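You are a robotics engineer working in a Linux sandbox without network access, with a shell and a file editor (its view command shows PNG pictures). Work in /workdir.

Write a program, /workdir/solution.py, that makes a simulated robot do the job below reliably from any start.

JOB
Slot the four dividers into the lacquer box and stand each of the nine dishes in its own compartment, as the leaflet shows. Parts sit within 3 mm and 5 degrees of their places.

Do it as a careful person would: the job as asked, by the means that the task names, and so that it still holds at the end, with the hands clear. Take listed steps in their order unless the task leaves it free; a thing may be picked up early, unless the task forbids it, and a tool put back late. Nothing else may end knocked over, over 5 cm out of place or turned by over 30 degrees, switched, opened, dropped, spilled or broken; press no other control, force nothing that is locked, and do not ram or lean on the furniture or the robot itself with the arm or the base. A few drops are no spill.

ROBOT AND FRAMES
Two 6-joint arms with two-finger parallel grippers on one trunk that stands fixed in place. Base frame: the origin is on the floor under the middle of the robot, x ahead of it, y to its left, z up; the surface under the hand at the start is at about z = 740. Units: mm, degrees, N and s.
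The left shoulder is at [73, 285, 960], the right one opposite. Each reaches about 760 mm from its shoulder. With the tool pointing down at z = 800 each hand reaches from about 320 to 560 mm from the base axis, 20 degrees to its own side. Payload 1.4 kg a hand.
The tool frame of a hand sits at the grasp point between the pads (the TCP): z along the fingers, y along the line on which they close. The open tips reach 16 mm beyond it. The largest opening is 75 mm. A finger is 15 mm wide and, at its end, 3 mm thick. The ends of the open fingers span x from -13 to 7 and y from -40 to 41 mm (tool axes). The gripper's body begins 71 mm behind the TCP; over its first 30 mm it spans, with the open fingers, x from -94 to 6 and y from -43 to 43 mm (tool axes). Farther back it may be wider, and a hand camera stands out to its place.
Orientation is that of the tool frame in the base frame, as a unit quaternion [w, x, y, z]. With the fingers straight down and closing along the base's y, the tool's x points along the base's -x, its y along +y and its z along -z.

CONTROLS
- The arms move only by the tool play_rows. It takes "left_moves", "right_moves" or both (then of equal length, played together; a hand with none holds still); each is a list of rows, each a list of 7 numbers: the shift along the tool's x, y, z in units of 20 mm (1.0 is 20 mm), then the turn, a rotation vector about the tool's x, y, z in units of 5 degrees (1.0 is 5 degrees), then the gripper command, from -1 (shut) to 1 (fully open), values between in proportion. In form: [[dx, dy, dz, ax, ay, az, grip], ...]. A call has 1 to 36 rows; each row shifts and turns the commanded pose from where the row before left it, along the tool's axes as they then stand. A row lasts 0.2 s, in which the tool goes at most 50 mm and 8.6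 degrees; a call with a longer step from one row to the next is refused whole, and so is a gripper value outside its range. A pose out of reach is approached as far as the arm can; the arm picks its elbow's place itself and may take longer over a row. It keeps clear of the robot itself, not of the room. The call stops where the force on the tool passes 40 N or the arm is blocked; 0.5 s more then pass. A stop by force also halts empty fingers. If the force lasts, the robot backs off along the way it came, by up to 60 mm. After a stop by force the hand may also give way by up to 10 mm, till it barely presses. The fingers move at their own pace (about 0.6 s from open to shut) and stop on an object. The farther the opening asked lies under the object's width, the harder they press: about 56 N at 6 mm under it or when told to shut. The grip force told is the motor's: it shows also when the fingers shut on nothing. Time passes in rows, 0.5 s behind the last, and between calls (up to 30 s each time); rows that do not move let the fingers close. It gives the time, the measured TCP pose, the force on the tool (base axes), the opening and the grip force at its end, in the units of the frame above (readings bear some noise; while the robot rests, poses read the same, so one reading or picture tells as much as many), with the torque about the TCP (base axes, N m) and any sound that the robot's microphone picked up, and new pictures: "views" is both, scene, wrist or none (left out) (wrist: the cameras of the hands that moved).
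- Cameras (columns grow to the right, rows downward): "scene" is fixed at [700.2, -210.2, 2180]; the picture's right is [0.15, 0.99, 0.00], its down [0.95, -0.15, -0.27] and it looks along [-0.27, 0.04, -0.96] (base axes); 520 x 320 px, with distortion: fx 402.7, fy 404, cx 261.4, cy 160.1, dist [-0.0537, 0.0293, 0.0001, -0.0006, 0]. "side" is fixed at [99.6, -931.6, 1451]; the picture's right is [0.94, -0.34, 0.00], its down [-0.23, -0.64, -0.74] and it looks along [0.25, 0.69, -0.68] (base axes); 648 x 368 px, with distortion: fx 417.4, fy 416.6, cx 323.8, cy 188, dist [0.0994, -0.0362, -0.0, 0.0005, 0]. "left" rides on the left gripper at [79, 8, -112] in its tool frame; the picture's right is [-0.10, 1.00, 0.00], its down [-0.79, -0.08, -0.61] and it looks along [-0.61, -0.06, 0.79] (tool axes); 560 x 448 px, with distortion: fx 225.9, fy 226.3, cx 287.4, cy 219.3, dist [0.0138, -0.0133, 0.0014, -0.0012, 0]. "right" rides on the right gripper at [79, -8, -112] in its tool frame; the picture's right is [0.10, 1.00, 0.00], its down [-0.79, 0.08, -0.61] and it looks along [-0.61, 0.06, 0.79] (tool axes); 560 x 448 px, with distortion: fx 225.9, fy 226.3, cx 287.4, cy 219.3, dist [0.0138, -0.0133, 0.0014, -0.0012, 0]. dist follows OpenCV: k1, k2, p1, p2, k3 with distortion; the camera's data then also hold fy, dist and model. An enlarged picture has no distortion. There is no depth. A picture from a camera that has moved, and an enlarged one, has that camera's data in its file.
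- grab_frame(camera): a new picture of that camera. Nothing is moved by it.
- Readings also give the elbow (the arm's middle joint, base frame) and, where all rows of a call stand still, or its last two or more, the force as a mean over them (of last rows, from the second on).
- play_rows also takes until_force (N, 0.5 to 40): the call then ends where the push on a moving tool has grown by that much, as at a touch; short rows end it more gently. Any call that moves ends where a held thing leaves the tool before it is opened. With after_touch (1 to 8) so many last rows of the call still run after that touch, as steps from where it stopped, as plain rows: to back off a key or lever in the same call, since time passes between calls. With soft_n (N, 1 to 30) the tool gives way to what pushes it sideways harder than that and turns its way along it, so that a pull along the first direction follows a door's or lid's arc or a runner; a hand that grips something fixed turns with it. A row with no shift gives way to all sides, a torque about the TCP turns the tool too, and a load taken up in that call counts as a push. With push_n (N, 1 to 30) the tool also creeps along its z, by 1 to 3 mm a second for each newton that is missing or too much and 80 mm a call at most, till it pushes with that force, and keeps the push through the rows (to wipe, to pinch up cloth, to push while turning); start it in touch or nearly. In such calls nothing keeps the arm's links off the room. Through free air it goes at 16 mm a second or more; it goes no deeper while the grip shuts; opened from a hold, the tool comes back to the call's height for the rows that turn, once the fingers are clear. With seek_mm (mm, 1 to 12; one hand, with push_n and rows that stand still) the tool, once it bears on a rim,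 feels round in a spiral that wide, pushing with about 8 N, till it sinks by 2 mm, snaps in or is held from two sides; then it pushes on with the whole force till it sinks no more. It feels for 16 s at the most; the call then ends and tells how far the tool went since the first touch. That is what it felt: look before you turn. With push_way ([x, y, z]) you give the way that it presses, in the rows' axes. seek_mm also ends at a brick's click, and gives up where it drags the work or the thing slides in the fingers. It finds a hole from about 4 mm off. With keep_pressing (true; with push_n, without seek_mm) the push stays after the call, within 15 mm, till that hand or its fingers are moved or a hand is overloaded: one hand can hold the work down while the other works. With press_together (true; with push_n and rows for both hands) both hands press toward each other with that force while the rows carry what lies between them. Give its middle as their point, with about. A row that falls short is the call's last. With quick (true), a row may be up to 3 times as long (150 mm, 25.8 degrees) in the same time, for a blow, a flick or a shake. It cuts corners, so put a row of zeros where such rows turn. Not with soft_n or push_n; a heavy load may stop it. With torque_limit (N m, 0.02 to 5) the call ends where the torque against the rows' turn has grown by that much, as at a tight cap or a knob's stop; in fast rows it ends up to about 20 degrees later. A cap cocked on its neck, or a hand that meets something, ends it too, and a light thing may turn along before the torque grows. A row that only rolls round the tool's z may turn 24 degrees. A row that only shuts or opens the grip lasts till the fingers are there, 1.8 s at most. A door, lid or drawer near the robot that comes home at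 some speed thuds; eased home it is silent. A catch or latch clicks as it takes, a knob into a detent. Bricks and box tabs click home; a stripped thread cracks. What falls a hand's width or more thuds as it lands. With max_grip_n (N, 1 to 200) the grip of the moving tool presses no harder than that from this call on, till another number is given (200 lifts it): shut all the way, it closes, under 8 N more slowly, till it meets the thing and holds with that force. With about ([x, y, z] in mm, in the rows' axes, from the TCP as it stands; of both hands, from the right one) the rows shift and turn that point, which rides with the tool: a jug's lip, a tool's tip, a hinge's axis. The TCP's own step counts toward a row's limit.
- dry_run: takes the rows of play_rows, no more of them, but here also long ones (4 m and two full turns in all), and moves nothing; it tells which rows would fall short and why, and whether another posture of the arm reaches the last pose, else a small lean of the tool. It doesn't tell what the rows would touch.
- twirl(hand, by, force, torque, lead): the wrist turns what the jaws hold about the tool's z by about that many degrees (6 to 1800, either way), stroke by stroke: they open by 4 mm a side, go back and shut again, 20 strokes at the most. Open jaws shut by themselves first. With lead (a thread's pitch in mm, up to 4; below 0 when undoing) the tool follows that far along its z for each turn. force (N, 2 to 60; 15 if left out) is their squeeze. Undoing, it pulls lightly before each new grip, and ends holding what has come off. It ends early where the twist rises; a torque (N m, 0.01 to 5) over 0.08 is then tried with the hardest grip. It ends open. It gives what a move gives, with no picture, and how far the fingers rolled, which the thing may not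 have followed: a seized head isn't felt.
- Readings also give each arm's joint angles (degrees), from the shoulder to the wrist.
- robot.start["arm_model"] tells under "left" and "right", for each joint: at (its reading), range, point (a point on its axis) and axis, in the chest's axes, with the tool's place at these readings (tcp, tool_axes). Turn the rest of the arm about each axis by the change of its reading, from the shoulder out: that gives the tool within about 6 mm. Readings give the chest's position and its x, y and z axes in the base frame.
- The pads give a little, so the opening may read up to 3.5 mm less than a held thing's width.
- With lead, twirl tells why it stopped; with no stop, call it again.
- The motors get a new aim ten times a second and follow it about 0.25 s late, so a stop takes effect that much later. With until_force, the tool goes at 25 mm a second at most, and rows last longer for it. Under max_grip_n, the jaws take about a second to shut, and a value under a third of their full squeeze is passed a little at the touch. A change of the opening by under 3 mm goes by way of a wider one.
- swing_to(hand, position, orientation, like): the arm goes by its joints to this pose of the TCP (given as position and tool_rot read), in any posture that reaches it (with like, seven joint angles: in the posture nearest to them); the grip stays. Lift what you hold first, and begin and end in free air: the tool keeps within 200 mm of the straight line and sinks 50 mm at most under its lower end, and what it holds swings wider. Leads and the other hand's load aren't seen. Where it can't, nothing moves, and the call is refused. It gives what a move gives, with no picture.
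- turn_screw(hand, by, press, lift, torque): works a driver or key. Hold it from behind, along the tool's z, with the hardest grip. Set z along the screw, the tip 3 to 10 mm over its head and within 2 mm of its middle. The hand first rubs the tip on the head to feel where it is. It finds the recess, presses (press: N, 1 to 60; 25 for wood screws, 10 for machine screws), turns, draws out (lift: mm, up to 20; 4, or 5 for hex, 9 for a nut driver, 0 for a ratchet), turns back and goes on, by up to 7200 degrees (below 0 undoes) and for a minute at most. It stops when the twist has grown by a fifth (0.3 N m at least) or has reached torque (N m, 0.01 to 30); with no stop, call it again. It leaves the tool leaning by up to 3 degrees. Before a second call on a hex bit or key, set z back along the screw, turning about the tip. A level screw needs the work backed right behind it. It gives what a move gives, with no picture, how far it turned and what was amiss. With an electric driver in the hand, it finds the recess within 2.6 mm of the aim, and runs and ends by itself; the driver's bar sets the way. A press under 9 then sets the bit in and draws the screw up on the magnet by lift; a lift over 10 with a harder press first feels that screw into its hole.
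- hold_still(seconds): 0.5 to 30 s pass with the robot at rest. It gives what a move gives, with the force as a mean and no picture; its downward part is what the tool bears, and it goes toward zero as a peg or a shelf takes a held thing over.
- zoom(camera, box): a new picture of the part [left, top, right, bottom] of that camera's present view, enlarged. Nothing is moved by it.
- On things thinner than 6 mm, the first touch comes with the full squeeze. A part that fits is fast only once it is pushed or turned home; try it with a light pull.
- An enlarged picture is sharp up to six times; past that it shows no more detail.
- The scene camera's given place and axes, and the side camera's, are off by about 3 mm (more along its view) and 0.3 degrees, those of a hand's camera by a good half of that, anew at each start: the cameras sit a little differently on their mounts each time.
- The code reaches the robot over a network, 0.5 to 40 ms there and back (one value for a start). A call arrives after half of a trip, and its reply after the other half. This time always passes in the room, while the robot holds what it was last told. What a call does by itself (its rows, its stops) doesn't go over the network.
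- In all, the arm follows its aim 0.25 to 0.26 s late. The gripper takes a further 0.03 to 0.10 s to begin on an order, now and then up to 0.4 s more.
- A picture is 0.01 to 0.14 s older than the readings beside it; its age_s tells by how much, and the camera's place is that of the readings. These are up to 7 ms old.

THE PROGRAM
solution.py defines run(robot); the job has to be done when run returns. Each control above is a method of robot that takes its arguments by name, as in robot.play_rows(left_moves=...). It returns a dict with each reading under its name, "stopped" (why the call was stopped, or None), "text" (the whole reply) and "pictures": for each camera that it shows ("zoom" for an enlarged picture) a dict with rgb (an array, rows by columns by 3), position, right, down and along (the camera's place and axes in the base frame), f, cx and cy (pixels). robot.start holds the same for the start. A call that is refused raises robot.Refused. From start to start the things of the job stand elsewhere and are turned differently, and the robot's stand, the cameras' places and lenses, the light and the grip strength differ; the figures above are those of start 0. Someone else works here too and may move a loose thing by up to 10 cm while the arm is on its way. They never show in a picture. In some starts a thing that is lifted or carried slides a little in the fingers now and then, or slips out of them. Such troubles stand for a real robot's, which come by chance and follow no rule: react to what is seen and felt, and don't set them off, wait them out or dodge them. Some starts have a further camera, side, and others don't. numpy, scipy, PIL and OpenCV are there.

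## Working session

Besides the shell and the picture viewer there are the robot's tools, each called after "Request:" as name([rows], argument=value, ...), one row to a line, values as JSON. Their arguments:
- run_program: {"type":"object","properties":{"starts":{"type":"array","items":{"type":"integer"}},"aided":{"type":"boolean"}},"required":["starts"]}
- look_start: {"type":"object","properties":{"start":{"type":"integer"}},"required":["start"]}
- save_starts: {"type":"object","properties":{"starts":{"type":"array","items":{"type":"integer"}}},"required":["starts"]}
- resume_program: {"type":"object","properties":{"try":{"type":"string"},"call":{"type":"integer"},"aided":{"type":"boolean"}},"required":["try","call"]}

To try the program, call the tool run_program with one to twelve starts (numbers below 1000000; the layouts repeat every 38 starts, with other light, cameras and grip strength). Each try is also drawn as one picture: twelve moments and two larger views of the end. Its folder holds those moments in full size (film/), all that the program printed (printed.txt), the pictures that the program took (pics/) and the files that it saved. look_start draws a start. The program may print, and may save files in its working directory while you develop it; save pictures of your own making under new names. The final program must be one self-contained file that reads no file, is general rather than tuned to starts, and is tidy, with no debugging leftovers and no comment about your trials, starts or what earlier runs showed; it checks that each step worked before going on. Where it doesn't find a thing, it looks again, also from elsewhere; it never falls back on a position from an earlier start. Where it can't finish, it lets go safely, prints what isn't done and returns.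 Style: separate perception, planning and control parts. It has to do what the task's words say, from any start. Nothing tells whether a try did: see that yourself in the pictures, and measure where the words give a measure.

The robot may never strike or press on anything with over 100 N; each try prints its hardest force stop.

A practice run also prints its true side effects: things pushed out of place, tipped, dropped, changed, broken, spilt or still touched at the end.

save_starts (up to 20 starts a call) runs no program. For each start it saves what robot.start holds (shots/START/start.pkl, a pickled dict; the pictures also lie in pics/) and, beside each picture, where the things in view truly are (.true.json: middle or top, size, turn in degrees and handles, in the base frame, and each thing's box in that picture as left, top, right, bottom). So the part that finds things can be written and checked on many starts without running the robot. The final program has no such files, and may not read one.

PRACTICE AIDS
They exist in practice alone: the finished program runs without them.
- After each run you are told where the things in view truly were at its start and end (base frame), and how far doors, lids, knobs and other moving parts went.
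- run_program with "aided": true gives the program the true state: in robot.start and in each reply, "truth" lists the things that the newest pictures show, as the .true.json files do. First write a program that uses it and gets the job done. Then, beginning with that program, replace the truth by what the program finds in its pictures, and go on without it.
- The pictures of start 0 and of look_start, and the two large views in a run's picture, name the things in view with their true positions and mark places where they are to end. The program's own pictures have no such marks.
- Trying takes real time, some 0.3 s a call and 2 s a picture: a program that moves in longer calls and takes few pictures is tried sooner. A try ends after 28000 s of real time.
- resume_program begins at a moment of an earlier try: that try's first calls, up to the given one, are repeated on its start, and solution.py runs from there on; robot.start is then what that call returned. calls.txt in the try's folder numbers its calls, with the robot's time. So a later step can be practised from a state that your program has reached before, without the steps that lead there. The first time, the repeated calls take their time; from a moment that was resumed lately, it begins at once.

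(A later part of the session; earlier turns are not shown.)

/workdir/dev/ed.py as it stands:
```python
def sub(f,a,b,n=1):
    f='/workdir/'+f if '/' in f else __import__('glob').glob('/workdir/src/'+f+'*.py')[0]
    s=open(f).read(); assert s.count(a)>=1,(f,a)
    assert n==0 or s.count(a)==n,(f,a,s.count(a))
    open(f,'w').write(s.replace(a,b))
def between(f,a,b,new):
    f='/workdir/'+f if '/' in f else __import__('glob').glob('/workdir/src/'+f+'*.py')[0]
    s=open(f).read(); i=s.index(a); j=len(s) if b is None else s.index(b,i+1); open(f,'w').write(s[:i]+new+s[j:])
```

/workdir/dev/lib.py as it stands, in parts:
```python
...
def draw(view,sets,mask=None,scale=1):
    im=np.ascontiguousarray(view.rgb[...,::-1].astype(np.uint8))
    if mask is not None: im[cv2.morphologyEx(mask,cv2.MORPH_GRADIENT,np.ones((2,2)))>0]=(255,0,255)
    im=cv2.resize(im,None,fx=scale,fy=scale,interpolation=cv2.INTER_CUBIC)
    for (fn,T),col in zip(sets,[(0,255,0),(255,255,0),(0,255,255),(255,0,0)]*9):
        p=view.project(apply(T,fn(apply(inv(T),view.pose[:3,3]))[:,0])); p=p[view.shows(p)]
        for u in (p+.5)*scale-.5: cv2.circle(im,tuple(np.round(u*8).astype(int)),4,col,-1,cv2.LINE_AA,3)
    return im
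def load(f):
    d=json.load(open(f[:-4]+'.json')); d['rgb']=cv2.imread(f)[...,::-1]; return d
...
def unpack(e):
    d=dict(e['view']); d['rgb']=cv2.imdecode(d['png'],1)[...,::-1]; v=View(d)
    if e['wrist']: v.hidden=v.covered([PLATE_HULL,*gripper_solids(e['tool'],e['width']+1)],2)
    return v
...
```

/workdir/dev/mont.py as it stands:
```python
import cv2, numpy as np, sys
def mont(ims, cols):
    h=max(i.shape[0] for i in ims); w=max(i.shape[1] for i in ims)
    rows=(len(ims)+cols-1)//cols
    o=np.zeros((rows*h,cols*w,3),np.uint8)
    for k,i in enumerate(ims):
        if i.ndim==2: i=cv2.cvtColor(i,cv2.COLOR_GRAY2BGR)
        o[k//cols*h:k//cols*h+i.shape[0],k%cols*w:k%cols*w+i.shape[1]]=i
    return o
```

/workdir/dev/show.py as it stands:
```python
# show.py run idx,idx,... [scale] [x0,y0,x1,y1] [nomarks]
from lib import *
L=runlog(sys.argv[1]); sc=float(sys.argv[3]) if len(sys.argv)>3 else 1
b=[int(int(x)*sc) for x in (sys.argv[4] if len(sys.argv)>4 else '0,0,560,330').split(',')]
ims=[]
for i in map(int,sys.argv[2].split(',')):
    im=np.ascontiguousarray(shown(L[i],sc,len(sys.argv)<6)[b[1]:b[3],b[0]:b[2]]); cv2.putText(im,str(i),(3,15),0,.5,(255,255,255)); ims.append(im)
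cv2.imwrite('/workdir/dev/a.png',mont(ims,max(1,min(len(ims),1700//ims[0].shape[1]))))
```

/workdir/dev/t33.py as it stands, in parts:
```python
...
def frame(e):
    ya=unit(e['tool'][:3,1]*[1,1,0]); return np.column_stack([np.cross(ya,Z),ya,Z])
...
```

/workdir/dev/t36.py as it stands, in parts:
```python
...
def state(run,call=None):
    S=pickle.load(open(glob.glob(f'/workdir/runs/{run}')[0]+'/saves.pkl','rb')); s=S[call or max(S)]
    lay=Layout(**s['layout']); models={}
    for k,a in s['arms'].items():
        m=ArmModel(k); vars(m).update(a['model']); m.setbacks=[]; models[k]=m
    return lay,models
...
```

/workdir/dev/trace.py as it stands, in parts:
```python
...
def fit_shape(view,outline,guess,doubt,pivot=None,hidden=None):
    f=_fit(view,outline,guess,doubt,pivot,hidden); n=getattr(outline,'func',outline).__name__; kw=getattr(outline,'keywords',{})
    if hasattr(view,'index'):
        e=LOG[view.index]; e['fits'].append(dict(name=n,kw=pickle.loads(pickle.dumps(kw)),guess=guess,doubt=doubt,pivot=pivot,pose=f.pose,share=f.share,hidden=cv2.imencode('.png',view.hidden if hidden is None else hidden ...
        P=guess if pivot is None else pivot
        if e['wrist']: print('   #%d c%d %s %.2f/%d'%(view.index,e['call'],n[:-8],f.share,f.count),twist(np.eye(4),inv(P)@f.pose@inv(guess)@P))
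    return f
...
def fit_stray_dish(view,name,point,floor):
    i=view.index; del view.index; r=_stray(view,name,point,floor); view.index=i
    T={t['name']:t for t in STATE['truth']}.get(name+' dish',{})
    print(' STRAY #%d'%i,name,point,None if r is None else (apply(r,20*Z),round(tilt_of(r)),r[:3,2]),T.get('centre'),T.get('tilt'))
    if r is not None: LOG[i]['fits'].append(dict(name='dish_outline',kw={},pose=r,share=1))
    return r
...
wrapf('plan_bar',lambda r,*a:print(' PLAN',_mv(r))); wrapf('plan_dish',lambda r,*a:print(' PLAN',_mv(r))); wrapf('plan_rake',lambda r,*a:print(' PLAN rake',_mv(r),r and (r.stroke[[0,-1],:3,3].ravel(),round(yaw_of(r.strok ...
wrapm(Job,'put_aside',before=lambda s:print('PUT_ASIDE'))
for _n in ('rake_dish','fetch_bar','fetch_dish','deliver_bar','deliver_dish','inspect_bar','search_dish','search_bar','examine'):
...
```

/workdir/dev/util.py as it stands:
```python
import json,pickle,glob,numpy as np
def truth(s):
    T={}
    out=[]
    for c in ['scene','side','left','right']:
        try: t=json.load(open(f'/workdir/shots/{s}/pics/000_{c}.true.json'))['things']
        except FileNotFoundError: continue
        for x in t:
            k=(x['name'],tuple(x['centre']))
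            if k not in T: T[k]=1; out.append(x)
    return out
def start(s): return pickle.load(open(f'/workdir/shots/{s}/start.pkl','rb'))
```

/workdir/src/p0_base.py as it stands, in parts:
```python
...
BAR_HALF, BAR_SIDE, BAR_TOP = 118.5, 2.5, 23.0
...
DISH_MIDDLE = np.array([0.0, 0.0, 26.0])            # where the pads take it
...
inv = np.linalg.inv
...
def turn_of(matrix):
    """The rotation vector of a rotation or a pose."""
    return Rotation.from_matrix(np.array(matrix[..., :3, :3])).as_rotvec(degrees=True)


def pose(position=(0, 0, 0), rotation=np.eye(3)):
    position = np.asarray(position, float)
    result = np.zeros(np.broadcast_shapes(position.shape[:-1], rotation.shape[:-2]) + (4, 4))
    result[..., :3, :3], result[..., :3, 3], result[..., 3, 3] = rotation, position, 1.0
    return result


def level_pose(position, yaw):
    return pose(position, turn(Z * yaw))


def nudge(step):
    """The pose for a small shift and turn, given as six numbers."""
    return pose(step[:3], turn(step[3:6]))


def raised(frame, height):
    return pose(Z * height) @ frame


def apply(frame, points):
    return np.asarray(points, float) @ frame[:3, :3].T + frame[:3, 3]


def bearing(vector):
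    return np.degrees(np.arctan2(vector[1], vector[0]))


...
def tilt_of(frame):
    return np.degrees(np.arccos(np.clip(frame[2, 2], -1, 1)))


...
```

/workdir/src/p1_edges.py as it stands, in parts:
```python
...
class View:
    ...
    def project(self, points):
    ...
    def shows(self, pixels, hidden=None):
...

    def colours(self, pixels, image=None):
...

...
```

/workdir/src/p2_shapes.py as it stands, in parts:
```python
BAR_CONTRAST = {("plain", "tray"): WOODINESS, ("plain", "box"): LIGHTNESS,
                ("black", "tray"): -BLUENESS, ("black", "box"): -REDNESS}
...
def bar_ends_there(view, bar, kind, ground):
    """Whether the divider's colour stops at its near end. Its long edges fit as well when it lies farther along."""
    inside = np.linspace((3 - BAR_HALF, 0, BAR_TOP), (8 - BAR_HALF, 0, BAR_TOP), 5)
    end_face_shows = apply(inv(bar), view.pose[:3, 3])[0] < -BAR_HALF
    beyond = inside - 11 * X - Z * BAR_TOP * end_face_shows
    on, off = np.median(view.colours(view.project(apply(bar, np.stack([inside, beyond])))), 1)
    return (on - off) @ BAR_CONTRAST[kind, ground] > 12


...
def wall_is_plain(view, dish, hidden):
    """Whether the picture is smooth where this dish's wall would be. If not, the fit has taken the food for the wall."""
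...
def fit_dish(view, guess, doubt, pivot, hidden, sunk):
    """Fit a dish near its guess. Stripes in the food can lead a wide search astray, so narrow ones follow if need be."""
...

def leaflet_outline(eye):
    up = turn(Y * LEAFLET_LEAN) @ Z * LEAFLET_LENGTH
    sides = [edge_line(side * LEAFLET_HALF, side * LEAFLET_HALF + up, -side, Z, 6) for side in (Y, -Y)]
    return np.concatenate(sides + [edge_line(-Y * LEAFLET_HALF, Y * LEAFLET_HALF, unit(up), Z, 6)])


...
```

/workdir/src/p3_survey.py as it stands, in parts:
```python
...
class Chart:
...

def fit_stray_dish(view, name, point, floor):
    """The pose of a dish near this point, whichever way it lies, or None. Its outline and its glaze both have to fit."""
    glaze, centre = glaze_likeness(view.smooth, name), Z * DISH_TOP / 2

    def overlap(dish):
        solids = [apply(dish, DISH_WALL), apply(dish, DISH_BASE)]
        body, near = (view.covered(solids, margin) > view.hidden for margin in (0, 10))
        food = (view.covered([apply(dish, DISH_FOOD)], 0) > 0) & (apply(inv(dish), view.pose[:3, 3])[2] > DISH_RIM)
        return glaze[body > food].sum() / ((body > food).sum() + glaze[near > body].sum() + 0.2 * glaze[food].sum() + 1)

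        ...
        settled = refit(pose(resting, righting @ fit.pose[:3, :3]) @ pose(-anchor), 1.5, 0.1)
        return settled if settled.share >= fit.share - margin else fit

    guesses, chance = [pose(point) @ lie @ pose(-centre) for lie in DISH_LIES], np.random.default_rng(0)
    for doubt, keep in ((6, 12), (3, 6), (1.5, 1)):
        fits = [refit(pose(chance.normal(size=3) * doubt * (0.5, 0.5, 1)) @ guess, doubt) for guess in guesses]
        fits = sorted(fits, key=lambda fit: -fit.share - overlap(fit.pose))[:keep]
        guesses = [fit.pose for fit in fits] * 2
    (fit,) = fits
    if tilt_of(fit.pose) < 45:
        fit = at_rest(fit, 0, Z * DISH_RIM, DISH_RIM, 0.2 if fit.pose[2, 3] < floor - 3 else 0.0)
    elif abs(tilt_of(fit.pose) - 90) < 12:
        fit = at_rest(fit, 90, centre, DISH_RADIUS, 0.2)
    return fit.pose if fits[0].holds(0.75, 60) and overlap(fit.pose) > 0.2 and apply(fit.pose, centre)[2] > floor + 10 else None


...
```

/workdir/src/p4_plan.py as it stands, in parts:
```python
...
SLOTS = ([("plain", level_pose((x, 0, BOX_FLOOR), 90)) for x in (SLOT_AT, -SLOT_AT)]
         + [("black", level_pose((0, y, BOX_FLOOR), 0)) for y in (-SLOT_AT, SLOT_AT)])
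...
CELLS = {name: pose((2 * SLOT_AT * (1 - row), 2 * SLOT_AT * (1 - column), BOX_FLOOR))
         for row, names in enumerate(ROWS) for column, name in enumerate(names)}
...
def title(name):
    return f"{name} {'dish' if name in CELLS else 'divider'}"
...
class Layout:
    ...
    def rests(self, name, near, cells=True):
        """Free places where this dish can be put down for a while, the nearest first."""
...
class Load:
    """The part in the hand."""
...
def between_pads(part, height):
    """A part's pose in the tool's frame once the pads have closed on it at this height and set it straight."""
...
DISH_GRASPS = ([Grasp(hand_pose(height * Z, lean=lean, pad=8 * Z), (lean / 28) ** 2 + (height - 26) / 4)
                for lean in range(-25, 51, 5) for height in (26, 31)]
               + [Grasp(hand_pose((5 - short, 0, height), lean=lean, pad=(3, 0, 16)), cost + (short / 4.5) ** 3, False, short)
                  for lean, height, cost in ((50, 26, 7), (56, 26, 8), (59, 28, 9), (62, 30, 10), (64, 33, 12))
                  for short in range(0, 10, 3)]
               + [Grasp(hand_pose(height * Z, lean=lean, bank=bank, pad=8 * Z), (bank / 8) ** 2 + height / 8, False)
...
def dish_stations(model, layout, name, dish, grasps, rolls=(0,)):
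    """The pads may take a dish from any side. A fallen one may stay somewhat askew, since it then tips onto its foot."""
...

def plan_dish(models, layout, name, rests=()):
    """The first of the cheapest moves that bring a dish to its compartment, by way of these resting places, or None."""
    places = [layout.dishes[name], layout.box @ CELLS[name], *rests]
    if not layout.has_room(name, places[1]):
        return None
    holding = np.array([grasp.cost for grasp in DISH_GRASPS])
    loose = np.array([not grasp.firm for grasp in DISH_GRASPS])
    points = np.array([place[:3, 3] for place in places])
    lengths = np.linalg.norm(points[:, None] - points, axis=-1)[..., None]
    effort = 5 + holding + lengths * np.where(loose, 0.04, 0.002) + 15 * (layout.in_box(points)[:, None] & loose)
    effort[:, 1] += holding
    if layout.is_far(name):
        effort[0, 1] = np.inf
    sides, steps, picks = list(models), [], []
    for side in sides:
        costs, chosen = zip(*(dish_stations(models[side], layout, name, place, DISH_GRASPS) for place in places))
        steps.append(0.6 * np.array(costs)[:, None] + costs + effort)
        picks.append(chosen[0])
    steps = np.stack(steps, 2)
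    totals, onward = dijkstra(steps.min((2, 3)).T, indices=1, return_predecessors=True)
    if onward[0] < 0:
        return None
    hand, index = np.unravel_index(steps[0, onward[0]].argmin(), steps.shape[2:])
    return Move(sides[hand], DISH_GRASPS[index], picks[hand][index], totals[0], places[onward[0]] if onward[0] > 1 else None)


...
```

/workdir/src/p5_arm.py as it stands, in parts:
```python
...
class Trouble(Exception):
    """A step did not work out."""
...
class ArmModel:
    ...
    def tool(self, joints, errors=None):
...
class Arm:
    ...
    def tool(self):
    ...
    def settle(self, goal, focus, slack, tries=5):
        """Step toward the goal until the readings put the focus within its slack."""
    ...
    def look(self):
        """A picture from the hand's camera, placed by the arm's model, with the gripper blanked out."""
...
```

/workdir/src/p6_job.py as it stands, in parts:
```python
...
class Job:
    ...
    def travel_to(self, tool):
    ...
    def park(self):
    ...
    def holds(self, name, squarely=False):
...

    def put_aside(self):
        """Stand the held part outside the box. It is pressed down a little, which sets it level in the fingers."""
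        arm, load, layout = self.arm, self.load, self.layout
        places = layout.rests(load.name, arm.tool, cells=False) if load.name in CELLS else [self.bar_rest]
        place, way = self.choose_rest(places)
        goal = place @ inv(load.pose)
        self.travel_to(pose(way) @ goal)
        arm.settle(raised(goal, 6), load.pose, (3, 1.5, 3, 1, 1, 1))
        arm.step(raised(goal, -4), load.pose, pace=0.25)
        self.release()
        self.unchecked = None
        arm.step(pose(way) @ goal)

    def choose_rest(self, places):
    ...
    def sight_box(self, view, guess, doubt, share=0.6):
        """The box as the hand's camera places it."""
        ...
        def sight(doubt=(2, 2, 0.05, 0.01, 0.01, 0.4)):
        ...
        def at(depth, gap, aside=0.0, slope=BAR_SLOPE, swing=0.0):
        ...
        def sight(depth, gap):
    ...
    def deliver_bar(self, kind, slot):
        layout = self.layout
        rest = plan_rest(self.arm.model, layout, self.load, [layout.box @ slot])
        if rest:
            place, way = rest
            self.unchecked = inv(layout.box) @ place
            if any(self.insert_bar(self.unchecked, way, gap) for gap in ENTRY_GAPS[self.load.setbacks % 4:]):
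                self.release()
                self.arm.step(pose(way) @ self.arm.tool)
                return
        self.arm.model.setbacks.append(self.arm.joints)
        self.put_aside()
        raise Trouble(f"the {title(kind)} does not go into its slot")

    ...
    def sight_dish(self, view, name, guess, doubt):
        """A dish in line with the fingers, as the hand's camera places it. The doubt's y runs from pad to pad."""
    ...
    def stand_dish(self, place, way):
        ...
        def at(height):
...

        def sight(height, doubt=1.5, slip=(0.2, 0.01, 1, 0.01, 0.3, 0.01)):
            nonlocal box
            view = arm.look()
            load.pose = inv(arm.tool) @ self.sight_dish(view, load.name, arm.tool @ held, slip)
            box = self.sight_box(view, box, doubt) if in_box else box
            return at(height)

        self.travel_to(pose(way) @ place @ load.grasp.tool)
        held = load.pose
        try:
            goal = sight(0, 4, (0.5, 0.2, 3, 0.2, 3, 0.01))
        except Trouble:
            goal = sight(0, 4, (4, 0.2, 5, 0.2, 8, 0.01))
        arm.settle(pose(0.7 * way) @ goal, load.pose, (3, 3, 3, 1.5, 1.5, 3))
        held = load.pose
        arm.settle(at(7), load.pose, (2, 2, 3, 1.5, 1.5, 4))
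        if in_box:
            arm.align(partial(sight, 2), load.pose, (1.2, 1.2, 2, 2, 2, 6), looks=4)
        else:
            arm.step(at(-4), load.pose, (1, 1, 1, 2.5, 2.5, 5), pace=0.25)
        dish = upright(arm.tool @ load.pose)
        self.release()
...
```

```bash
cd /workdir && sed -n 478,498p runs/045_start132/printed.txt | cut -c1-150; sed -n 569,590p runs/045_start132/printed.txt | cut -c1-120; cd dev; python3 show.py 045_start136 18,24 1.3; cp a.png b.png; python3 show.py 045_start132 132,133,139 1; python3 -c "
import cv2,numpy as np
a,b=cv2.imread('a.png'),cv2.imread('b.png'); w=max(a.shape[1],b.shape[1]); P=lambda i:np.pad(i,((0,0),(0,w-i.shape[1]),(0,0)))
cv2.imwrite('a.png',np.vstack([P(b),P(a)]))"
```

```text
   #130 c435 dish 0.99/157 [-2.4  -0.78  0.21 -0.28 -0.22  0.  ]
      step [-0.19  1.82  2.72 -4.38  0.03 -0.12] miss [ 0.13  0.55  0.41 -0.16 -0.02 -0.2 ] F [ 0.  0. -0.]
      step [-0.12  3.79  2.42 -6.19  0.37  0.41] miss [-1.21  0.6  -0.02  0.13  0.02  0.15] F [-2. -0.  0.]
   #131 c438 dish 0.98/153 [ 0.27  0.05 -0.23 -0.08  0.56  0.01]
   grip 0 -> 50.2
      step [-0.01 -6.05 -3.94 10.04  0.    0.08] miss [ 1.03  0.08  0.15 -0.09  0.09 -0.16] F [ 0.  0. -2.]
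DELIVER_DISH carrot c440
   #132 c442 dish 0.52/155 [ 0.58 -0.13  7.55  0.02  2.69 -0.  ]
   #132 c442 dish 0.43/147 [ 0.29 -0.01  5.61 -0.04 -8.7  -0.  ]
   #132 c442 dish 0.32/154 [-0.17  0.05 -0.78  0.02 -0.06  0.  ]
   #132 c442 dish 0.53/154 [ 0.32 -0.01  7.06  0.02  2.86 -0.  ]
   #132 c442 dish 0.36/154 [-0.24  0.06 -2.68  0.01 -0.19  0.  ]
   #132 c442 dish 0.41/148 [ 0.22  0.03  5.32 -0.02 -7.65  0.  ]
   #132 c442 dish 0.40/151 [  0.16  -0.02   3.24   0.02 -13.06  -0.  ]
   #132 c442 dish 0.54/155 [ 0.21  0.01  4.73  0.    2.78 -0.  ]
   #132 c442 dish 0.53/156 [-0.27 -0.   -2.4  -0.03  7.41  0.  ]
   #132 c442 box 0.98/144 [ 0.88  0.21  0.44 -0.3  -0.14  0.02]
      step [-0.69  0.02  6.56 -9.33  1.09  0.52] miss [-0.54 -0.26  0.85  0.    0.05  0.04] F [ 0.  1. -2.]
      step [ 0.01  2.21  0.9  -3.49  0.02 -0.22] miss [ 2.14 -0.85 13.98 -0.07 -0.32 -0.16] F [-2. -1.  8.]
      step [ 0.07  0.33 -0.57  0.61 -0.03 -0.01] miss [ 2.51 -0.65 14.04  0.04  0.04 -0.11] F [-2. -1.  6.]
      step [-0.07 -0.15  0.36 -0.51  0.03  0.12] miss [ 2.6  -1.14 13.72 -0.07 -0.26 -0.05] F [-2. -0.  9.]
Setback: the hand's camera does not show the carrot dish where it was
SURVEY #140 c511 box [448.79 -44.93] 0.7 bars 0 + 4 dishes 8 placed 8 leaflet True |egg [0.7 0.8] |ches[-0.3  0.2] |lotu
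PUT_ASIDE
      step [ 0.2   5.2   2.7  -7.89 -0.21  0.31] miss [-0.64 -0.56  7.61 -0.39  0.36  0.19] F [-2.  1.  6.]
      step [-0.09  0.1  -0.11  0.09  0.02 -0.1 ] miss [-0.51 -0.91  7.46 -0.35  0.43  0.02] F [-2.  2.  5.]
      step [-0.07  0.19 -0.3   0.31  0.    0.1 ] miss [-0.31 -1.35  7.38 -0.38  0.64  0.05] F [-3.  1.  5.]
      step [-0.   -0.01 -0.01 -0.   -0.    0.  ] miss [-0.2  -1.35  7.45 -0.38  0.62  0.04] F [-2.  1.  6.]
      step [ 0.    0.04 -0.06  0.02 -0.01 -0.08] miss [ 0.03 -1.29  7.46 -0.37  0.61 -0.03] F [-2.  2.  6.]
      step [-0.12 -0.06  0.44 -0.72  0.09  0.07] miss [ 0.2  -1.73 16.44 -0.29  0.28 -0.06] F [-2.  2. 15.]
   grip 61.0 -> 60.8
      step [ 0.04 -6.12 -2.49  8.61  0.48 -0.08] miss [ 2.02  0.03 -0.4  -0.07  0.14 -0.04] F [-1.  1.  0.]
SEARCH_DISH carrot c520
EXAMINE carrot c531
 STRAY #142 carrot [ 333.12 -486.94  768.  ] (array([ 326.36, -489.24,  761.88]), 0, array([ 0., -0.,  1.])) None None
 PLAN spin 0 right lean 0 cost 7.1 firm 1 yaw -19 at [ 0.  0. 26.] via None
FETCH_DISH carrot c533
   #143 c535 dish 0.96/141 [ 0.41  0.32 -2.17 -0.65  0.17  0.  ]
      step [-0.08  2.38  2.16 -4.43  0.07  0.02] miss [-1.52  0.2  -0.91  0.11  0.4  -0.08] F [ 2. -1. -0.]
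      step [-0.05  4.97  0.29 -4.41 -0.01 -0.4 ] miss [-0.08 -0.22 -1.09  0.32  1.23 -0.53] F [-1.  0. -0.]
   #144 c538 dish 0.99/151 [ 0.56  0.47 -0.85 -0.1   0.56  0.02]
   grip 0 -> 50.0
      step [ 0.19 -7.49 -1.65  7.86 -0.1   0.4 ] miss [ 0.9   0.    0.54  0.12 -0.03 -0.07] F [ 0. -1. -1.]
```

View /workdir/dev/a.png

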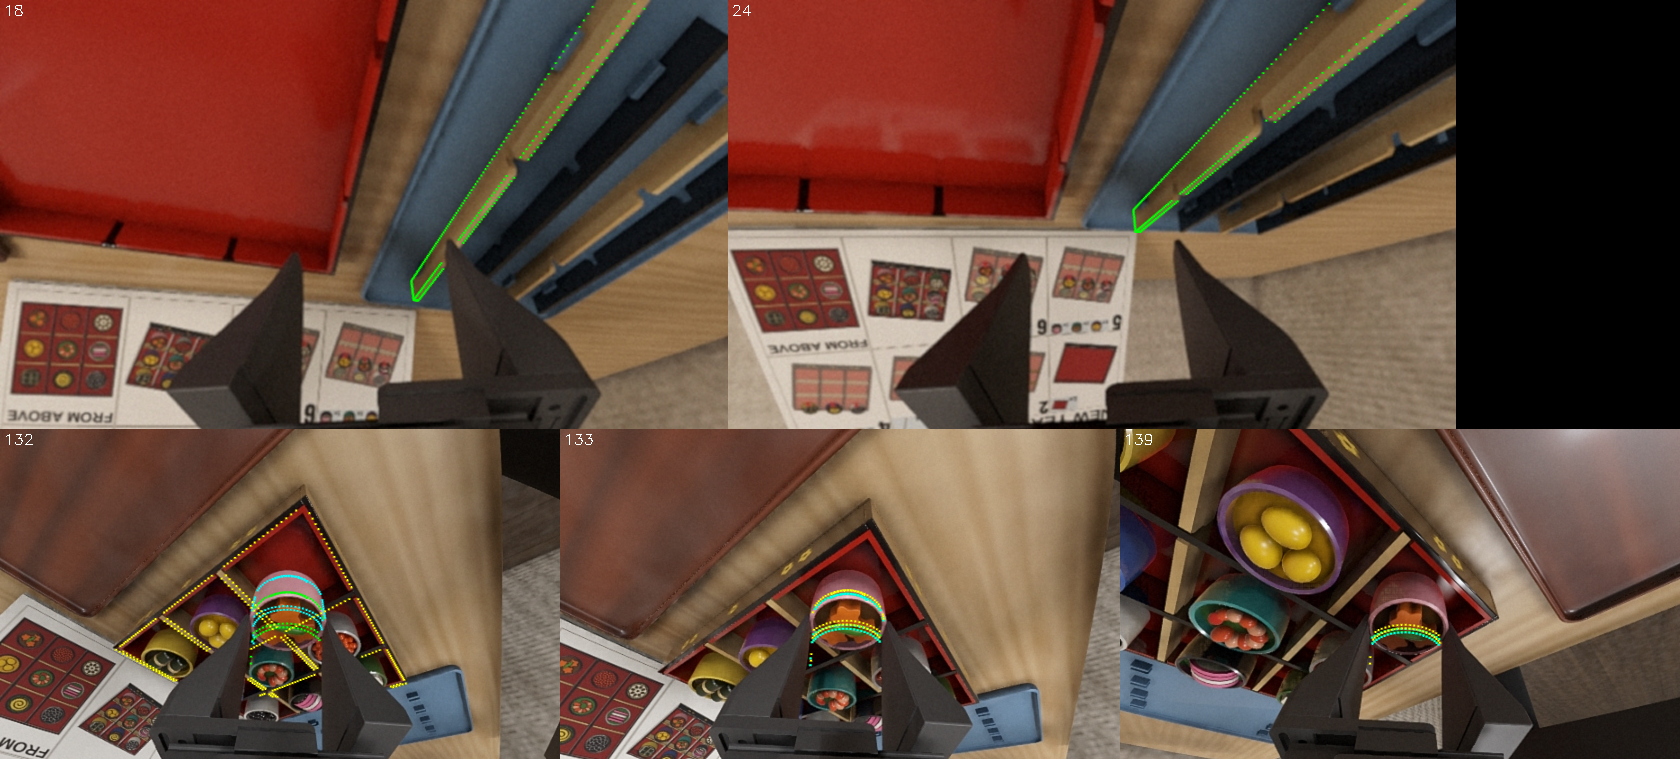

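```bash
cd /workdir/dev && cp -r ../src src_bak_0030 && python3 - <<'EOF'
from ed import *
sub('p3','def fit_stray_dish(view, name, point, floor):','def fit_stray_dish(view, name, point, floor=None):')
sub('p3','''    (fit,) = fits
    if tilt_of(fit.pose) < 45:''','''    (fit,) = fits
    if floor is None:
        return fit.pose if fit.holds(0.7, 60) and overlap(fit.pose) > 0.2 else None
    if tilt_of(fit.pose) < 45:''')
EOF
cat > t85.py <<'EOF'
from lib import *
out=[]; shares=[]
for r in sorted(glob.glob('/workdir/runs/0[34]*')):
    if int(r.split('/')[-1][:3]) not in (34,35,45,43,44): continue
    try: L=pickle.load(open(r+'/log.pkl','rb'))
    except: continue
    names={}; 
    for l in open(r+'/printed.txt'):
        if l.startswith('DELIVER_DISH'): names[int(l.split()[-1][1:])]=' '.join(l.split()[1:-1])
    for i,e in enumerate(L):
        fs=[f for f in e['fits'] if f['name']=='dish_outline']
        if e['wrist'] and e['held'] is not None and fs and 'doubt' in fs[0] and abs(fs[0]['doubt'][0]-.5)<1e-6:
            s=max(f['share'] for f in fs); shares.append(s)
            if s<.78:
                e=dict(e); e['fits']=fs; out.append((r.split('/')[-1],i,names[max(c for c in names if c<e['call'])],s,e))
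print(len(shares),np.percentile(shares,[1,2,5,10,25,50]))
pickle.dump(out,open('cache/heldlow.pkl','wb')); print(len(out))
EOF
python3 t85.py
cat > t86.py <<'EOF'
from lib import *
seen={}
for r,i,name,s,e in pickle.load(open('cache/heldlow.pkl','rb')):
    seen[r,name]=seen.get((r,name),0)+1
    if seen[r,name]>2: continue
    v=unpack(e); tool=e['tool']; t=time.time(); g=fit_stray_dish(v,name,apply(tool@e['held'],20*Z))
    D=lambda P:(apply(P,DISH_MIDDLE).round(1),round(np.degrees(np.arctan2(P[0,2],-P[2,2]))))
    f=max(e['fits'],key=lambda f:f['share'])
    print(r,i,name,'%.2f'%s,*D(e['held']),'narrow',*D(inv(tool)@f['pose']),end=' ')
    if g is not None:
        h=tool@between_pads(inv(tool)@g,26); c=apply(h,DISH_MIDDLE)
        k=fit_dish(v,h,np.array((2,.2,3,.2,3,.01)),level_pose(c,bearing(tool[:3,1])-90),v.hidden,False)
        print('stray',*D(inv(tool)@g),'refit %.2f'%k.share,*D(inv(tool)@k.pose),end='')
    print(' %.1fs'%(time.time()-t))
EOF
python3 t86.py
```

```text
422 [0.34 0.38 0.56 0.81 0.88 0.93]
33
034_start57 94 fish cake 0.49 [0.2 0.  8.8] -17 narrow [ 1.6  0.3 13.1] -17  3.1s
034_start57 99 fish cake 0.54 [-5.3 -0.   6. ] -36 narrow [-5.  -0.1  7.9] -34  3.0s
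034_start83 86 fish cake 0.51 [-2.4  0.   8.2] -19 narrow [-3.7 -0.1  4.8] -22 stray [-7.8  6.2 20.6] -48 refit 0.00 [-7.8 -0.  20.6] -48 3.4s
034_start83 89 fish cake 0.44 [-3.7 -0.1  4.8] -22 narrow [-4.3  0.1  3.7] -27 stray [-26.6  -1.1  -1. ] -38 refit 0.00 [-26.6   0.   -1. ] -38 3.1s
035_start115 86 fish cake 0.77 [0.3 0.  5.8] -25 narrow [0.2 0.4 4.5] -27 stray [-4.4  1.2 16.7] -32 refit 0.81 [-4.1  0.2 15.7] -32 3.4s
035_start125 80 fish cake 0.75 [-0.5  0.   8.4] -28 narrow [ 0.3 -0.   9.7] -33  3.4s
045_start131 95 prawn 0.78 [-1.2  0.   8.2] -19 narrow [-1.4  0.3  8.5] -23 stray [0.4 0.4 4.9] -19 refit 0.82 [0.3 0.7 4.3] -21 3.4s
045_start131 115 lotus root 0.37 [-0.2  0.   9.3] -34 narrow [ 1.8  0.  15.8] -26 stray [-14.4  -0.    7.3] -66 refit 0.61 [-17.3   0.1   6.3] -60 3.3s
045_start131 119 lotus root 0.35 [ 0.1 -0.4 20. ] -22 narrow [-0.  -0.3 19.7] -24 stray [-14.3  -0.    7.1] -66 refit 0.45 [-13.9  -0.1   9.1] -67 3.5s
045_start132 132 carrot 0.54 [-1.4  0.   8.5] -10 narrow [-3.1  0.   0.9] -13 stray [ 3.4 -0.4 22.3] -11 refit 0.98 [ 3.4 -0.2 22.3] -11 3.2s
045_start132 135 carrot 0.52 [-3.3 -0.1  1.1] -13 narrow [-4.  -0.4  0.1] -11 stray [ 3.8 -0.2 21.1] -14 refit 0.99 [ 3.9 -0.2 21. ] -14 3.1s
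045_start136 110 lotus root 0.77 [-2.1  0.   9.1] -23 narrow [-2.3 -0.   8.6] -20  3.2s
045_start158 191 lotus root 0.76 [ 4.4  0.  19.4] -10 narrow [ 5.3 -0.  21.1] -13 stray [ 4.   0.1 24.6] -15 refit 0.79 [ 2.9  0.  28.2] -15 4.1s
```

```bash
cd /workdir/dev && cat > t87.py <<'EOF'
from lib import *
seen={}; ims=[]
for r,i,name,s,e in pickle.load(open('cache/heldlow.pkl','rb')):
    seen[r,name]=seen.get((r,name),0)+1
    if seen[r,name]>2: continue
    v=unpack(e); tool=e['tool']; t=time.time(); held=e['held']
    D=lambda P:(apply(P,DISH_MIDDLE).round(1),round(np.degrees(np.arctan2(P[0,2],-P[2,2]))))
    mid=pose(apply(held,DISH_MIDDLE)); fits=[]
    for x,z,roll in itertools.product((-10,0,10),(-8,4,16),(-40,-20,0,20,40)):
        pv=tool@mid@nudge((x,0,z,0,roll,0))
        fits.append(fit_shape(v,dish_outline,pv@inv(mid)@held,(3,.4,3,1,6,1),pv))
    fits=sorted((f for f in fits if wall_is_plain(v,f.pose,v.hidden)),key=lambda f:-f.share)
    print(r,i,name,'%.2f'%s,*[('%.2f/%d'%(f.share,f.count),*D(inv(tool)@f.pose)) for f in fits[:2]],' %.1fs'%(time.time()-t))
    im=draw(v,[(dish_outline,fits[0].pose)],None,2)[320:680,420:760].copy(); cv2.putText(im,r[-3:]+' %d %.2f'%(i,fits[0].share),(5,20),0,.6,(255,255,255),2); ims.append(im)
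ims+=[0*ims[0]]*(-len(ims)%5)
cv2.imwrite('a.png',np.vstack([np.hstack(ims[k:k+5]) for k in range(0,len(ims),5)]))
EOF
python3 t87.py | sed 's/array//g'
```

```text
034_start57 94 fish cake 0.49 ('0.94/135', ([19. ,  0.5, 10.3]), -17) ('0.93/136', ([19. ,  0.5, 10.1]), -17)  1.0s
034_start57 99 fish cake 0.54 ('0.83/141', ([17.8,  0.3, 16.3]), -20) ('0.69/95', ([10.4,  0.4, -4.4]), 18)  0.9s
034_start83 86 fish cake 0.51 ('0.89/132', ([17.3,  0.4,  8.3]), -21) ('0.89/131', ([17.4,  0.4,  8.3]), -21)  1.1s
034_start83 89 fish cake 0.44 ('0.75/133', ([16.9, -0.3, 20. ]), -9) ('0.74/132', ([16.9, -0.3, 20. ]), -8)  1.0s
035_start115 86 fish cake 0.77 ('0.87/112', ([-3.2,  0.4, 13.3]), -31) ('0.86/111', ([-2.8,  0.4, 12.2]), -30)  1.2s
035_start125 80 fish cake 0.75 ('0.83/120', ([-1.4,  0.4, 14.3]), -36) ('0.83/121', ([-1.6,  0.4, 14.8]), -36)  1.0s
045_start131 95 prawn 0.78 ('0.99/103', ([0.5, 0.3, 4.7]), -19) ('0.99/101', ([0.3, 0.3, 5.3]), -19)  1.1s
045_start131 115 lotus root 0.37 ('0.88/97', ([-14.3,   0.4,   7.2]), -66) ('0.56/70', ([  1. ,   0.4, -11.8]), -59)  1.1s
045_start131 119 lotus root 0.35 ('0.50/90', ([-7.8, -1.7,  2.8]), -62) ('0.48/144', ([-12.3,  -0.9,  26.5]), -3)  1.2s
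045_start132 132 carrot 0.54 ('0.99/130', ([ 3.5, -0.3, 21.9]), -11) ('0.99/129', ([ 3.3, -0.3, 22.4]), -11)  1.1s
045_start132 135 carrot 0.52 ('0.99/132', ([ 3.9, -0.2, 20.9]), -13) ('0.99/132', ([ 4. , -0.2, 20.7]), -13)  1.0s
045_start136 110 lotus root 0.77 ('0.83/98', ([-0.9, -0.4,  5.3]), -19) ('0.81/109', ([-2.4, -0.1,  9. ]), -20)  1.1s
045_start158 191 lotus root 0.76 ('0.97/114', ([ 9.3,  0.1, 10.3]), -11) ('0.97/108', ([ 9.7, -0.1,  8.5]), -10)  1.2s
```

View /workdir/dev/a.png

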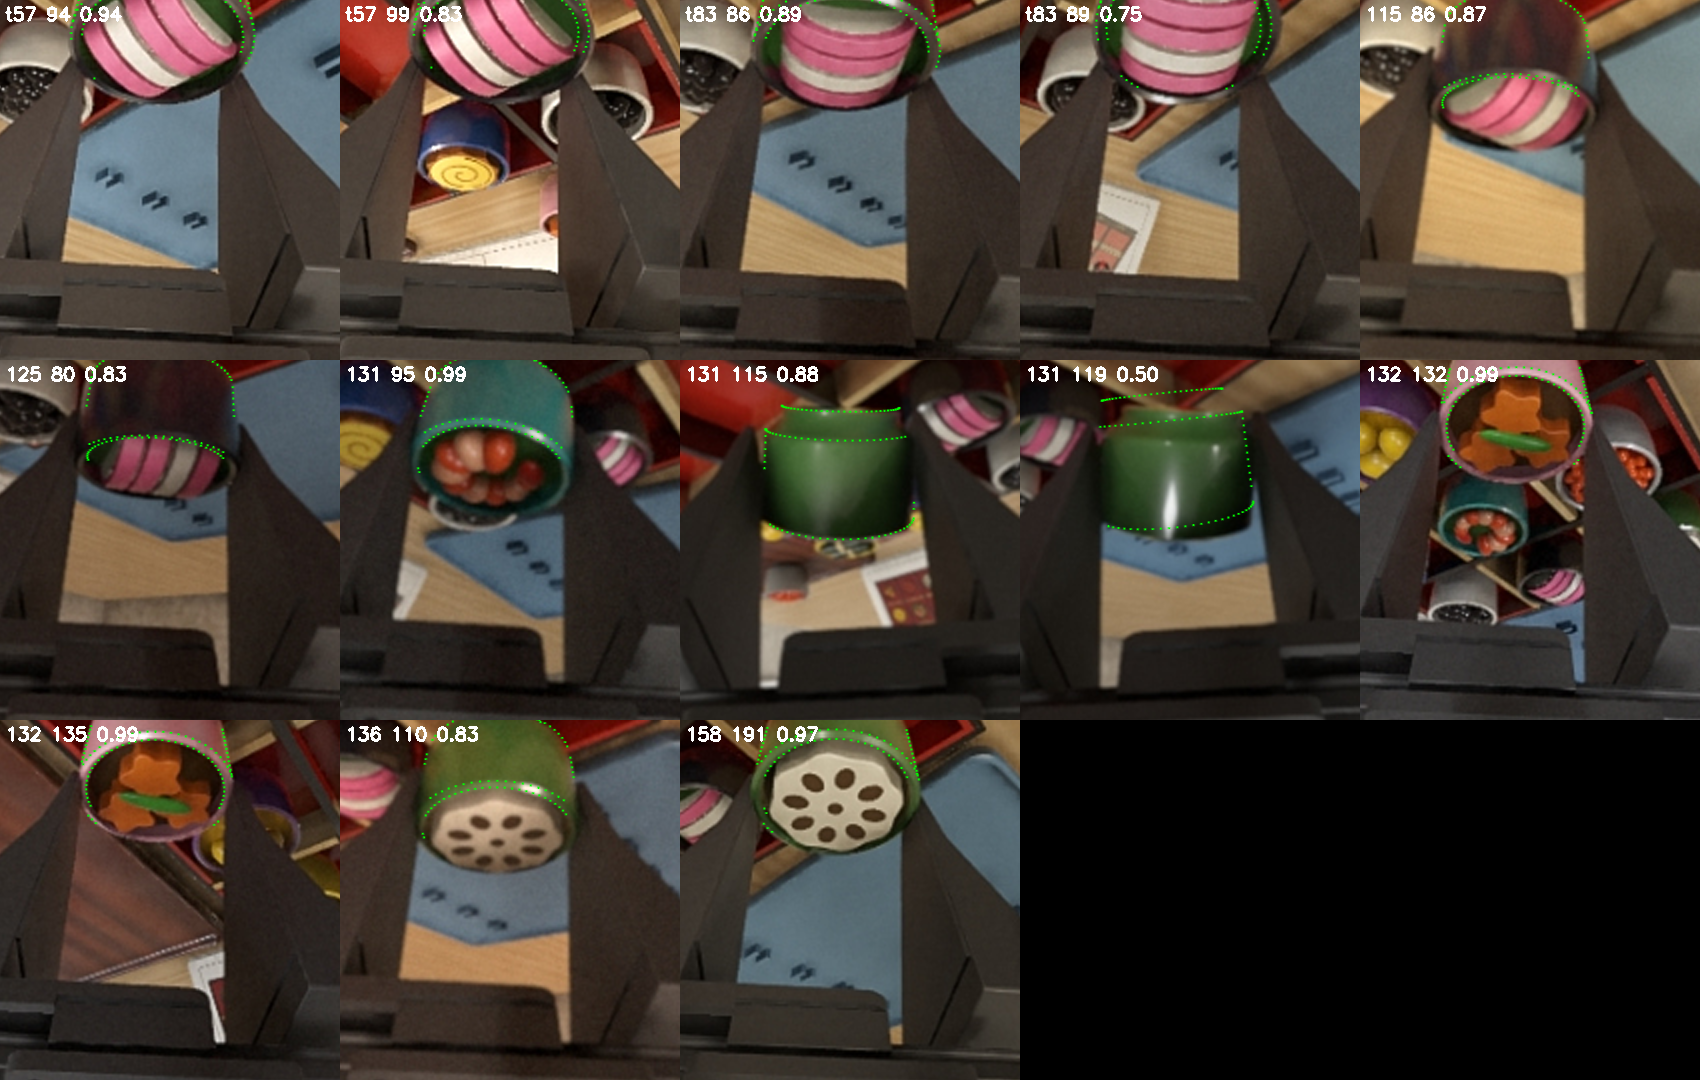

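```bash
cd /workdir/dev && cp src_bak_0030/p3_survey.py ../src/ && python3 - <<'EOF'
from ed import *
sub('p2','''    on, off = np.median(view.colours(view.project(apply(bar, np.stack([inside, beyond])))), 1)
    return (on - off) @ BAR_CONTRAST[kind, ground] > 12
''','''    pixels = view.project(apply(bar, np.stack([inside, beyond])))
    on, off = np.median(view.colours(pixels), 1)
    return (on - off) @ BAR_CONTRAST[kind, ground] > 12 or not view.shows(pixels[1], 0 * view.hidden).any()
''')
sub('p2','''def leaflet_outline(eye):''','''def find_held_dish(view, tool, held):
    """A dish's pose in the tool's frame. If it does not show where it was, it has slid or turned between the pads."""
    middle = pose(apply(held, DISH_MIDDLE))

    def fit_from(x, z, roll, doubt=(3, 0.4, 3, 1, 6, 1)):
        pivot = tool @ middle @ nudge((x, 0, z, 0, roll, 0))
        return fit_shape(view, dish_outline, pivot @ inv(middle) @ held, doubt, pivot)

    def merit(fit):
        return fit.share if fit.count >= 60 and wall_is_plain(view, fit.pose, view.hidden) else 0.0

    unmoved = merit(fit_from(0, 0, 0, (1, 0.4, 2, 0.3, 3, 0.3)))
    if unmoved > 0.8:
        return held
    best = max(itertools.starmap(fit_from, itertools.product((-12, 0, 12), (-8, 2, 14), range(-45, 46, 15))), key=merit)
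    return inv(tool) @ best.pose if merit(best) > max(0.65, unmoved + 0.15) else held


def leaflet_outline(eye):''')
sub('p4','''def plan_dish(models''','''def plan_righting(model, layout, load, place):
    """The grasp by which a held dish is best brought here. It stays as it is unless the dish would not tip onto its foot."""
    if tilt_of(load.grasp.tool @ load.pose) < 30:
        return load.grasp
    grasps = [load.grasp] + [grasp for grasp in DISH_GRASPS if grasp.firm]
    tilts = np.array([tilt_of(grasp.tool @ load.pose) + 4 * (grasp is not load.grasp) for grasp in grasps])
    return grasps[np.argmin(tilts + dish_stations(model, layout, load.name, place, grasps)[0])]


def plan_dish(models''')
between('p6','''        def sight(height, doubt=1.5, slip=''','''        arm.settle(pose(0.7 * way) @ goal''','''        def sight(height, doubt=1.5, slip=(0.2, 0.01, 1, 0.01, 0.3, 0.01), view=None):
            nonlocal box
            view = view or arm.look()
            load.pose = inv(arm.tool) @ self.sight_dish(view, load.name, arm.tool @ held, slip)
            box = self.sight_box(view, box, doubt) if in_box else box
            return at(height)

        self.travel_to(pose(way) @ place @ load.grasp.tool)
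        view, planned = arm.look(), load.grasp
        load.pose = held = find_held_dish(view, arm.tool, load.pose)
        load.grasp = plan_righting(arm.model, self.layout, load, place)
        if load.grasp is not planned:
            raise Trouble(f"the {title(load.name)} has turned in the fingers")
        goal = sight(0, 4, (0.5, 0.2, 3, 0.2, 3, 0.01), view)
''')
between('p6','''    def put_aside(self):''','''        goal = place @ inv(load.pose)''','''    def put_aside(self, anywhere=False):
        """Stand the held part outside the box if it can be. It is pressed down a little, which sets it level in the fingers."""
        arm, load, layout = self.arm, self.load, self.layout
        if load.name in CELLS:
            cells = filter(partial(layout.has_room, load.name), (layout.box @ cell for cell in CELLS.values()))
            places = [*layout.rests(load.name, arm.tool, cells=False), *cells]
        else:
            places = [self.bar_rest] + [raised(layout.box @ slot, BAR_TOP) for _, slot in SLOTS if anywhere]
        place, way = self.choose_rest(places)
''')
sub('p6','''            self.put_aside()
        self.park()''','''            self.put_aside(anywhere=True)
        self.park()''')
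EOF
sed -i "s/wrapm(Job,'put_aside',before=lambda s:/wrapm(Job,'put_aside',before=lambda s,**k:/" trace.py
cat >> trace.py <<'EOF'
_fhd=find_held_dish
def find_held_dish(view,tool,held):
    i=view.index; del view.index; r=_fhd(view,tool,held); view.index=i
    if r is not held: print(' SLID #%d'%i,apply(r,DISH_MIDDLE)-apply(held,DISH_MIDDLE),turn_of(r@inv(held)))
    return r
EOF
cat > t88.py <<'EOF'
from t36 import *
for r,i,name,s,e in pickle.load(open('cache/heldlow.pkl','rb')):
    if r.endswith('131') and i>125: continue
    v=unpack(e); tool=e['tool']; held=e['held']
    if r.endswith('131') and i>115: held=h115
    D=lambda P:(apply(P,DISH_MIDDLE).round(1),round(np.degrees(np.arctan2(P[0,2],-P[2,2]))))
    h=find_held_dish(v,tool,held); g=tool@h; c=apply(g,DISH_MIDDLE)
    k=fit_dish(v,g,np.array((.5,.2,3,.2,3,.01)),level_pose(c,bearing(tool[:3,1])-90),v.hidden,False)
    print(r,i,name,'%.2f'%s,h is not held,*D(h),'-> %.2f'%k.share,*D(inv(tool)@k.pose))
    if r.endswith('131') and i==115:
        h115=held; lay,models=state(r,399); del lay.dishes[name]
        gr=[g for g in DISH_GRASPS if abs(np.degrees(np.arcsin(g.tool[0,2]))-25)<1][0]
        n=plan_righting(models['left'],lay,Load(name,h,gr),lay.box@CELLS[name]); print('   lean',np.degrees(np.arcsin(n.tool[0,2])),tilt_of(n.tool@h),apply(n.tool,8*Z))
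EOF
python3 t88.py; cat sum.sh ov.sh
```

```text
034_start57 94 fish cake 0.49 True [19.7  0.   7.7] -17 -> 0.96 [19.7 -0.   7.7] -17
034_start57 99 fish cake 0.54 True [20.1 -0.1  6.7] -18 -> 0.94 [20.1 -0.2  6.6] -18
034_start57 102 fish cake 0.56 True [20.  -0.1  7.8] -17 -> 0.95 [20.  -0.1  7.6] -17
034_start83 86 fish cake 0.51 True [17.   0.4  9.8] -21 -> 0.89 [17.2  0.4  8.8] -21
034_start83 89 fish cake 0.44 True [16.9 -0.3 19.9] -9 -> 0.74 [18.1 -0.2 21.5] -14
034_start83 92 fish cake 0.33 True [20.6  0.5 10.6] -8 -> 0.82 [20.5  0.6 10.8] -8
034_start83 99 fish cake 0.70 False [ 2.7  0.  11.6] -138 -> 0.72 [ 1.2 -0.   9.2] -133
034_start83 105 fish cake 0.76 True [1.1 0.2 0.1] 62 -> 0.96 [0.8 0.1 0.6] 62
034_start83 115 fish cake 0.65 False [-4.5  0.  14.3] 56 -> 0.77 [-5.5  0.9 16.3] 49
034_start83 119 fish cake 0.53 True [14.5  0.3 18.8] -11 -> 0.90 [14.4  0.4 18.9] -11
034_start83 134 fish cake 0.64 True [-7.1  0.1  5.3] -36 -> 0.92 [-7.5  0.1  6.4] -37
034_start83 242 fish cake 0.77 False [0.8 0.  7.4] -37 -> 0.82 [ 0.4 -0.   7.9] -37
035_start115 86 fish cake 0.77 False [0.3 0.  5.8] -25 -> 0.78 [-0.1  0.4  5.2] -28
035_start125 80 fish cake 0.75 False [-0.5  0.   8.4] -28 -> 0.73 [ 0.1  0.  10.2] -33
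045_start131 95 prawn 0.78 False [-1.2  0.   8.2] -19 -> 0.80 [-1.4 -0.1  9.2] -20
045_start131 115 lotus root 0.37 True [-14.1   0.5   7.1] -66 -> 0.87 [-14.2   0.5   7.2] -66
   lean 50.0 17.450236166220463 [ 0.  0. 31.]
045_start131 119 lotus root 0.35 True [-16.2  -0.2   7.3] -62 -> 0.82 [-16.2  -0.2   7.5] -63
045_start131 122 lotus root 0.44 True [-14.9   0.5   6.5] -67 -> 0.80 [-15.1   0.6   6.7] -67
045_start132 132 carrot 0.54 True [ 3.7 -0.3 21.5] -11 -> 0.99 [ 3.5 -0.3 22. ] -11
045_start132 135 carrot 0.52 True [ 4.3 -0.3 19.9] -13 -> 0.99 [ 4.1 -0.3 20.5] -13
045_start132 138 carrot 0.60 True [ 4.2 -0.1 15.9] -10 -> 0.98 [ 4.2 -0.1 15.9] -10
045_start136 110 lotus root 0.77 False [-2.1  0.   9.1] -23 -> 0.78 [-2.4 -0.1  8.8] -20
045_start158 191 lotus root 0.76 False [ 4.4  0.  19.4] -10 -> 0.76 [ 4.7 -0.  22.9] -14
#!/bin/bash
grep -E "^DROP|^TROUBLE|Traceback|Error|STRAY|STOOD|^FETCH_DISH|PUT_ASIDE|SEARCH|Not in|All div" /workdir/runs/$1/printed.txt | sed -e "s/the hand's camera does not show/NOSHOW/; s/array//g; s/  */ /g" | cut -c1-${2:-150}
cd /workdir/dev; python3 ov.py $1 | sed 's/PLAI[0-9]* + PLAI[0-9]* + BLAC[0-9]* + BLAC[0-9]* +/++++/; s/All dividers and dishes are in their places/OK/' | sed -E 's/[A-Z]{3,4} ?[0-9]+ =([01]\.[0-9]) /. /g' | cut -c1-${2:-520}
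```

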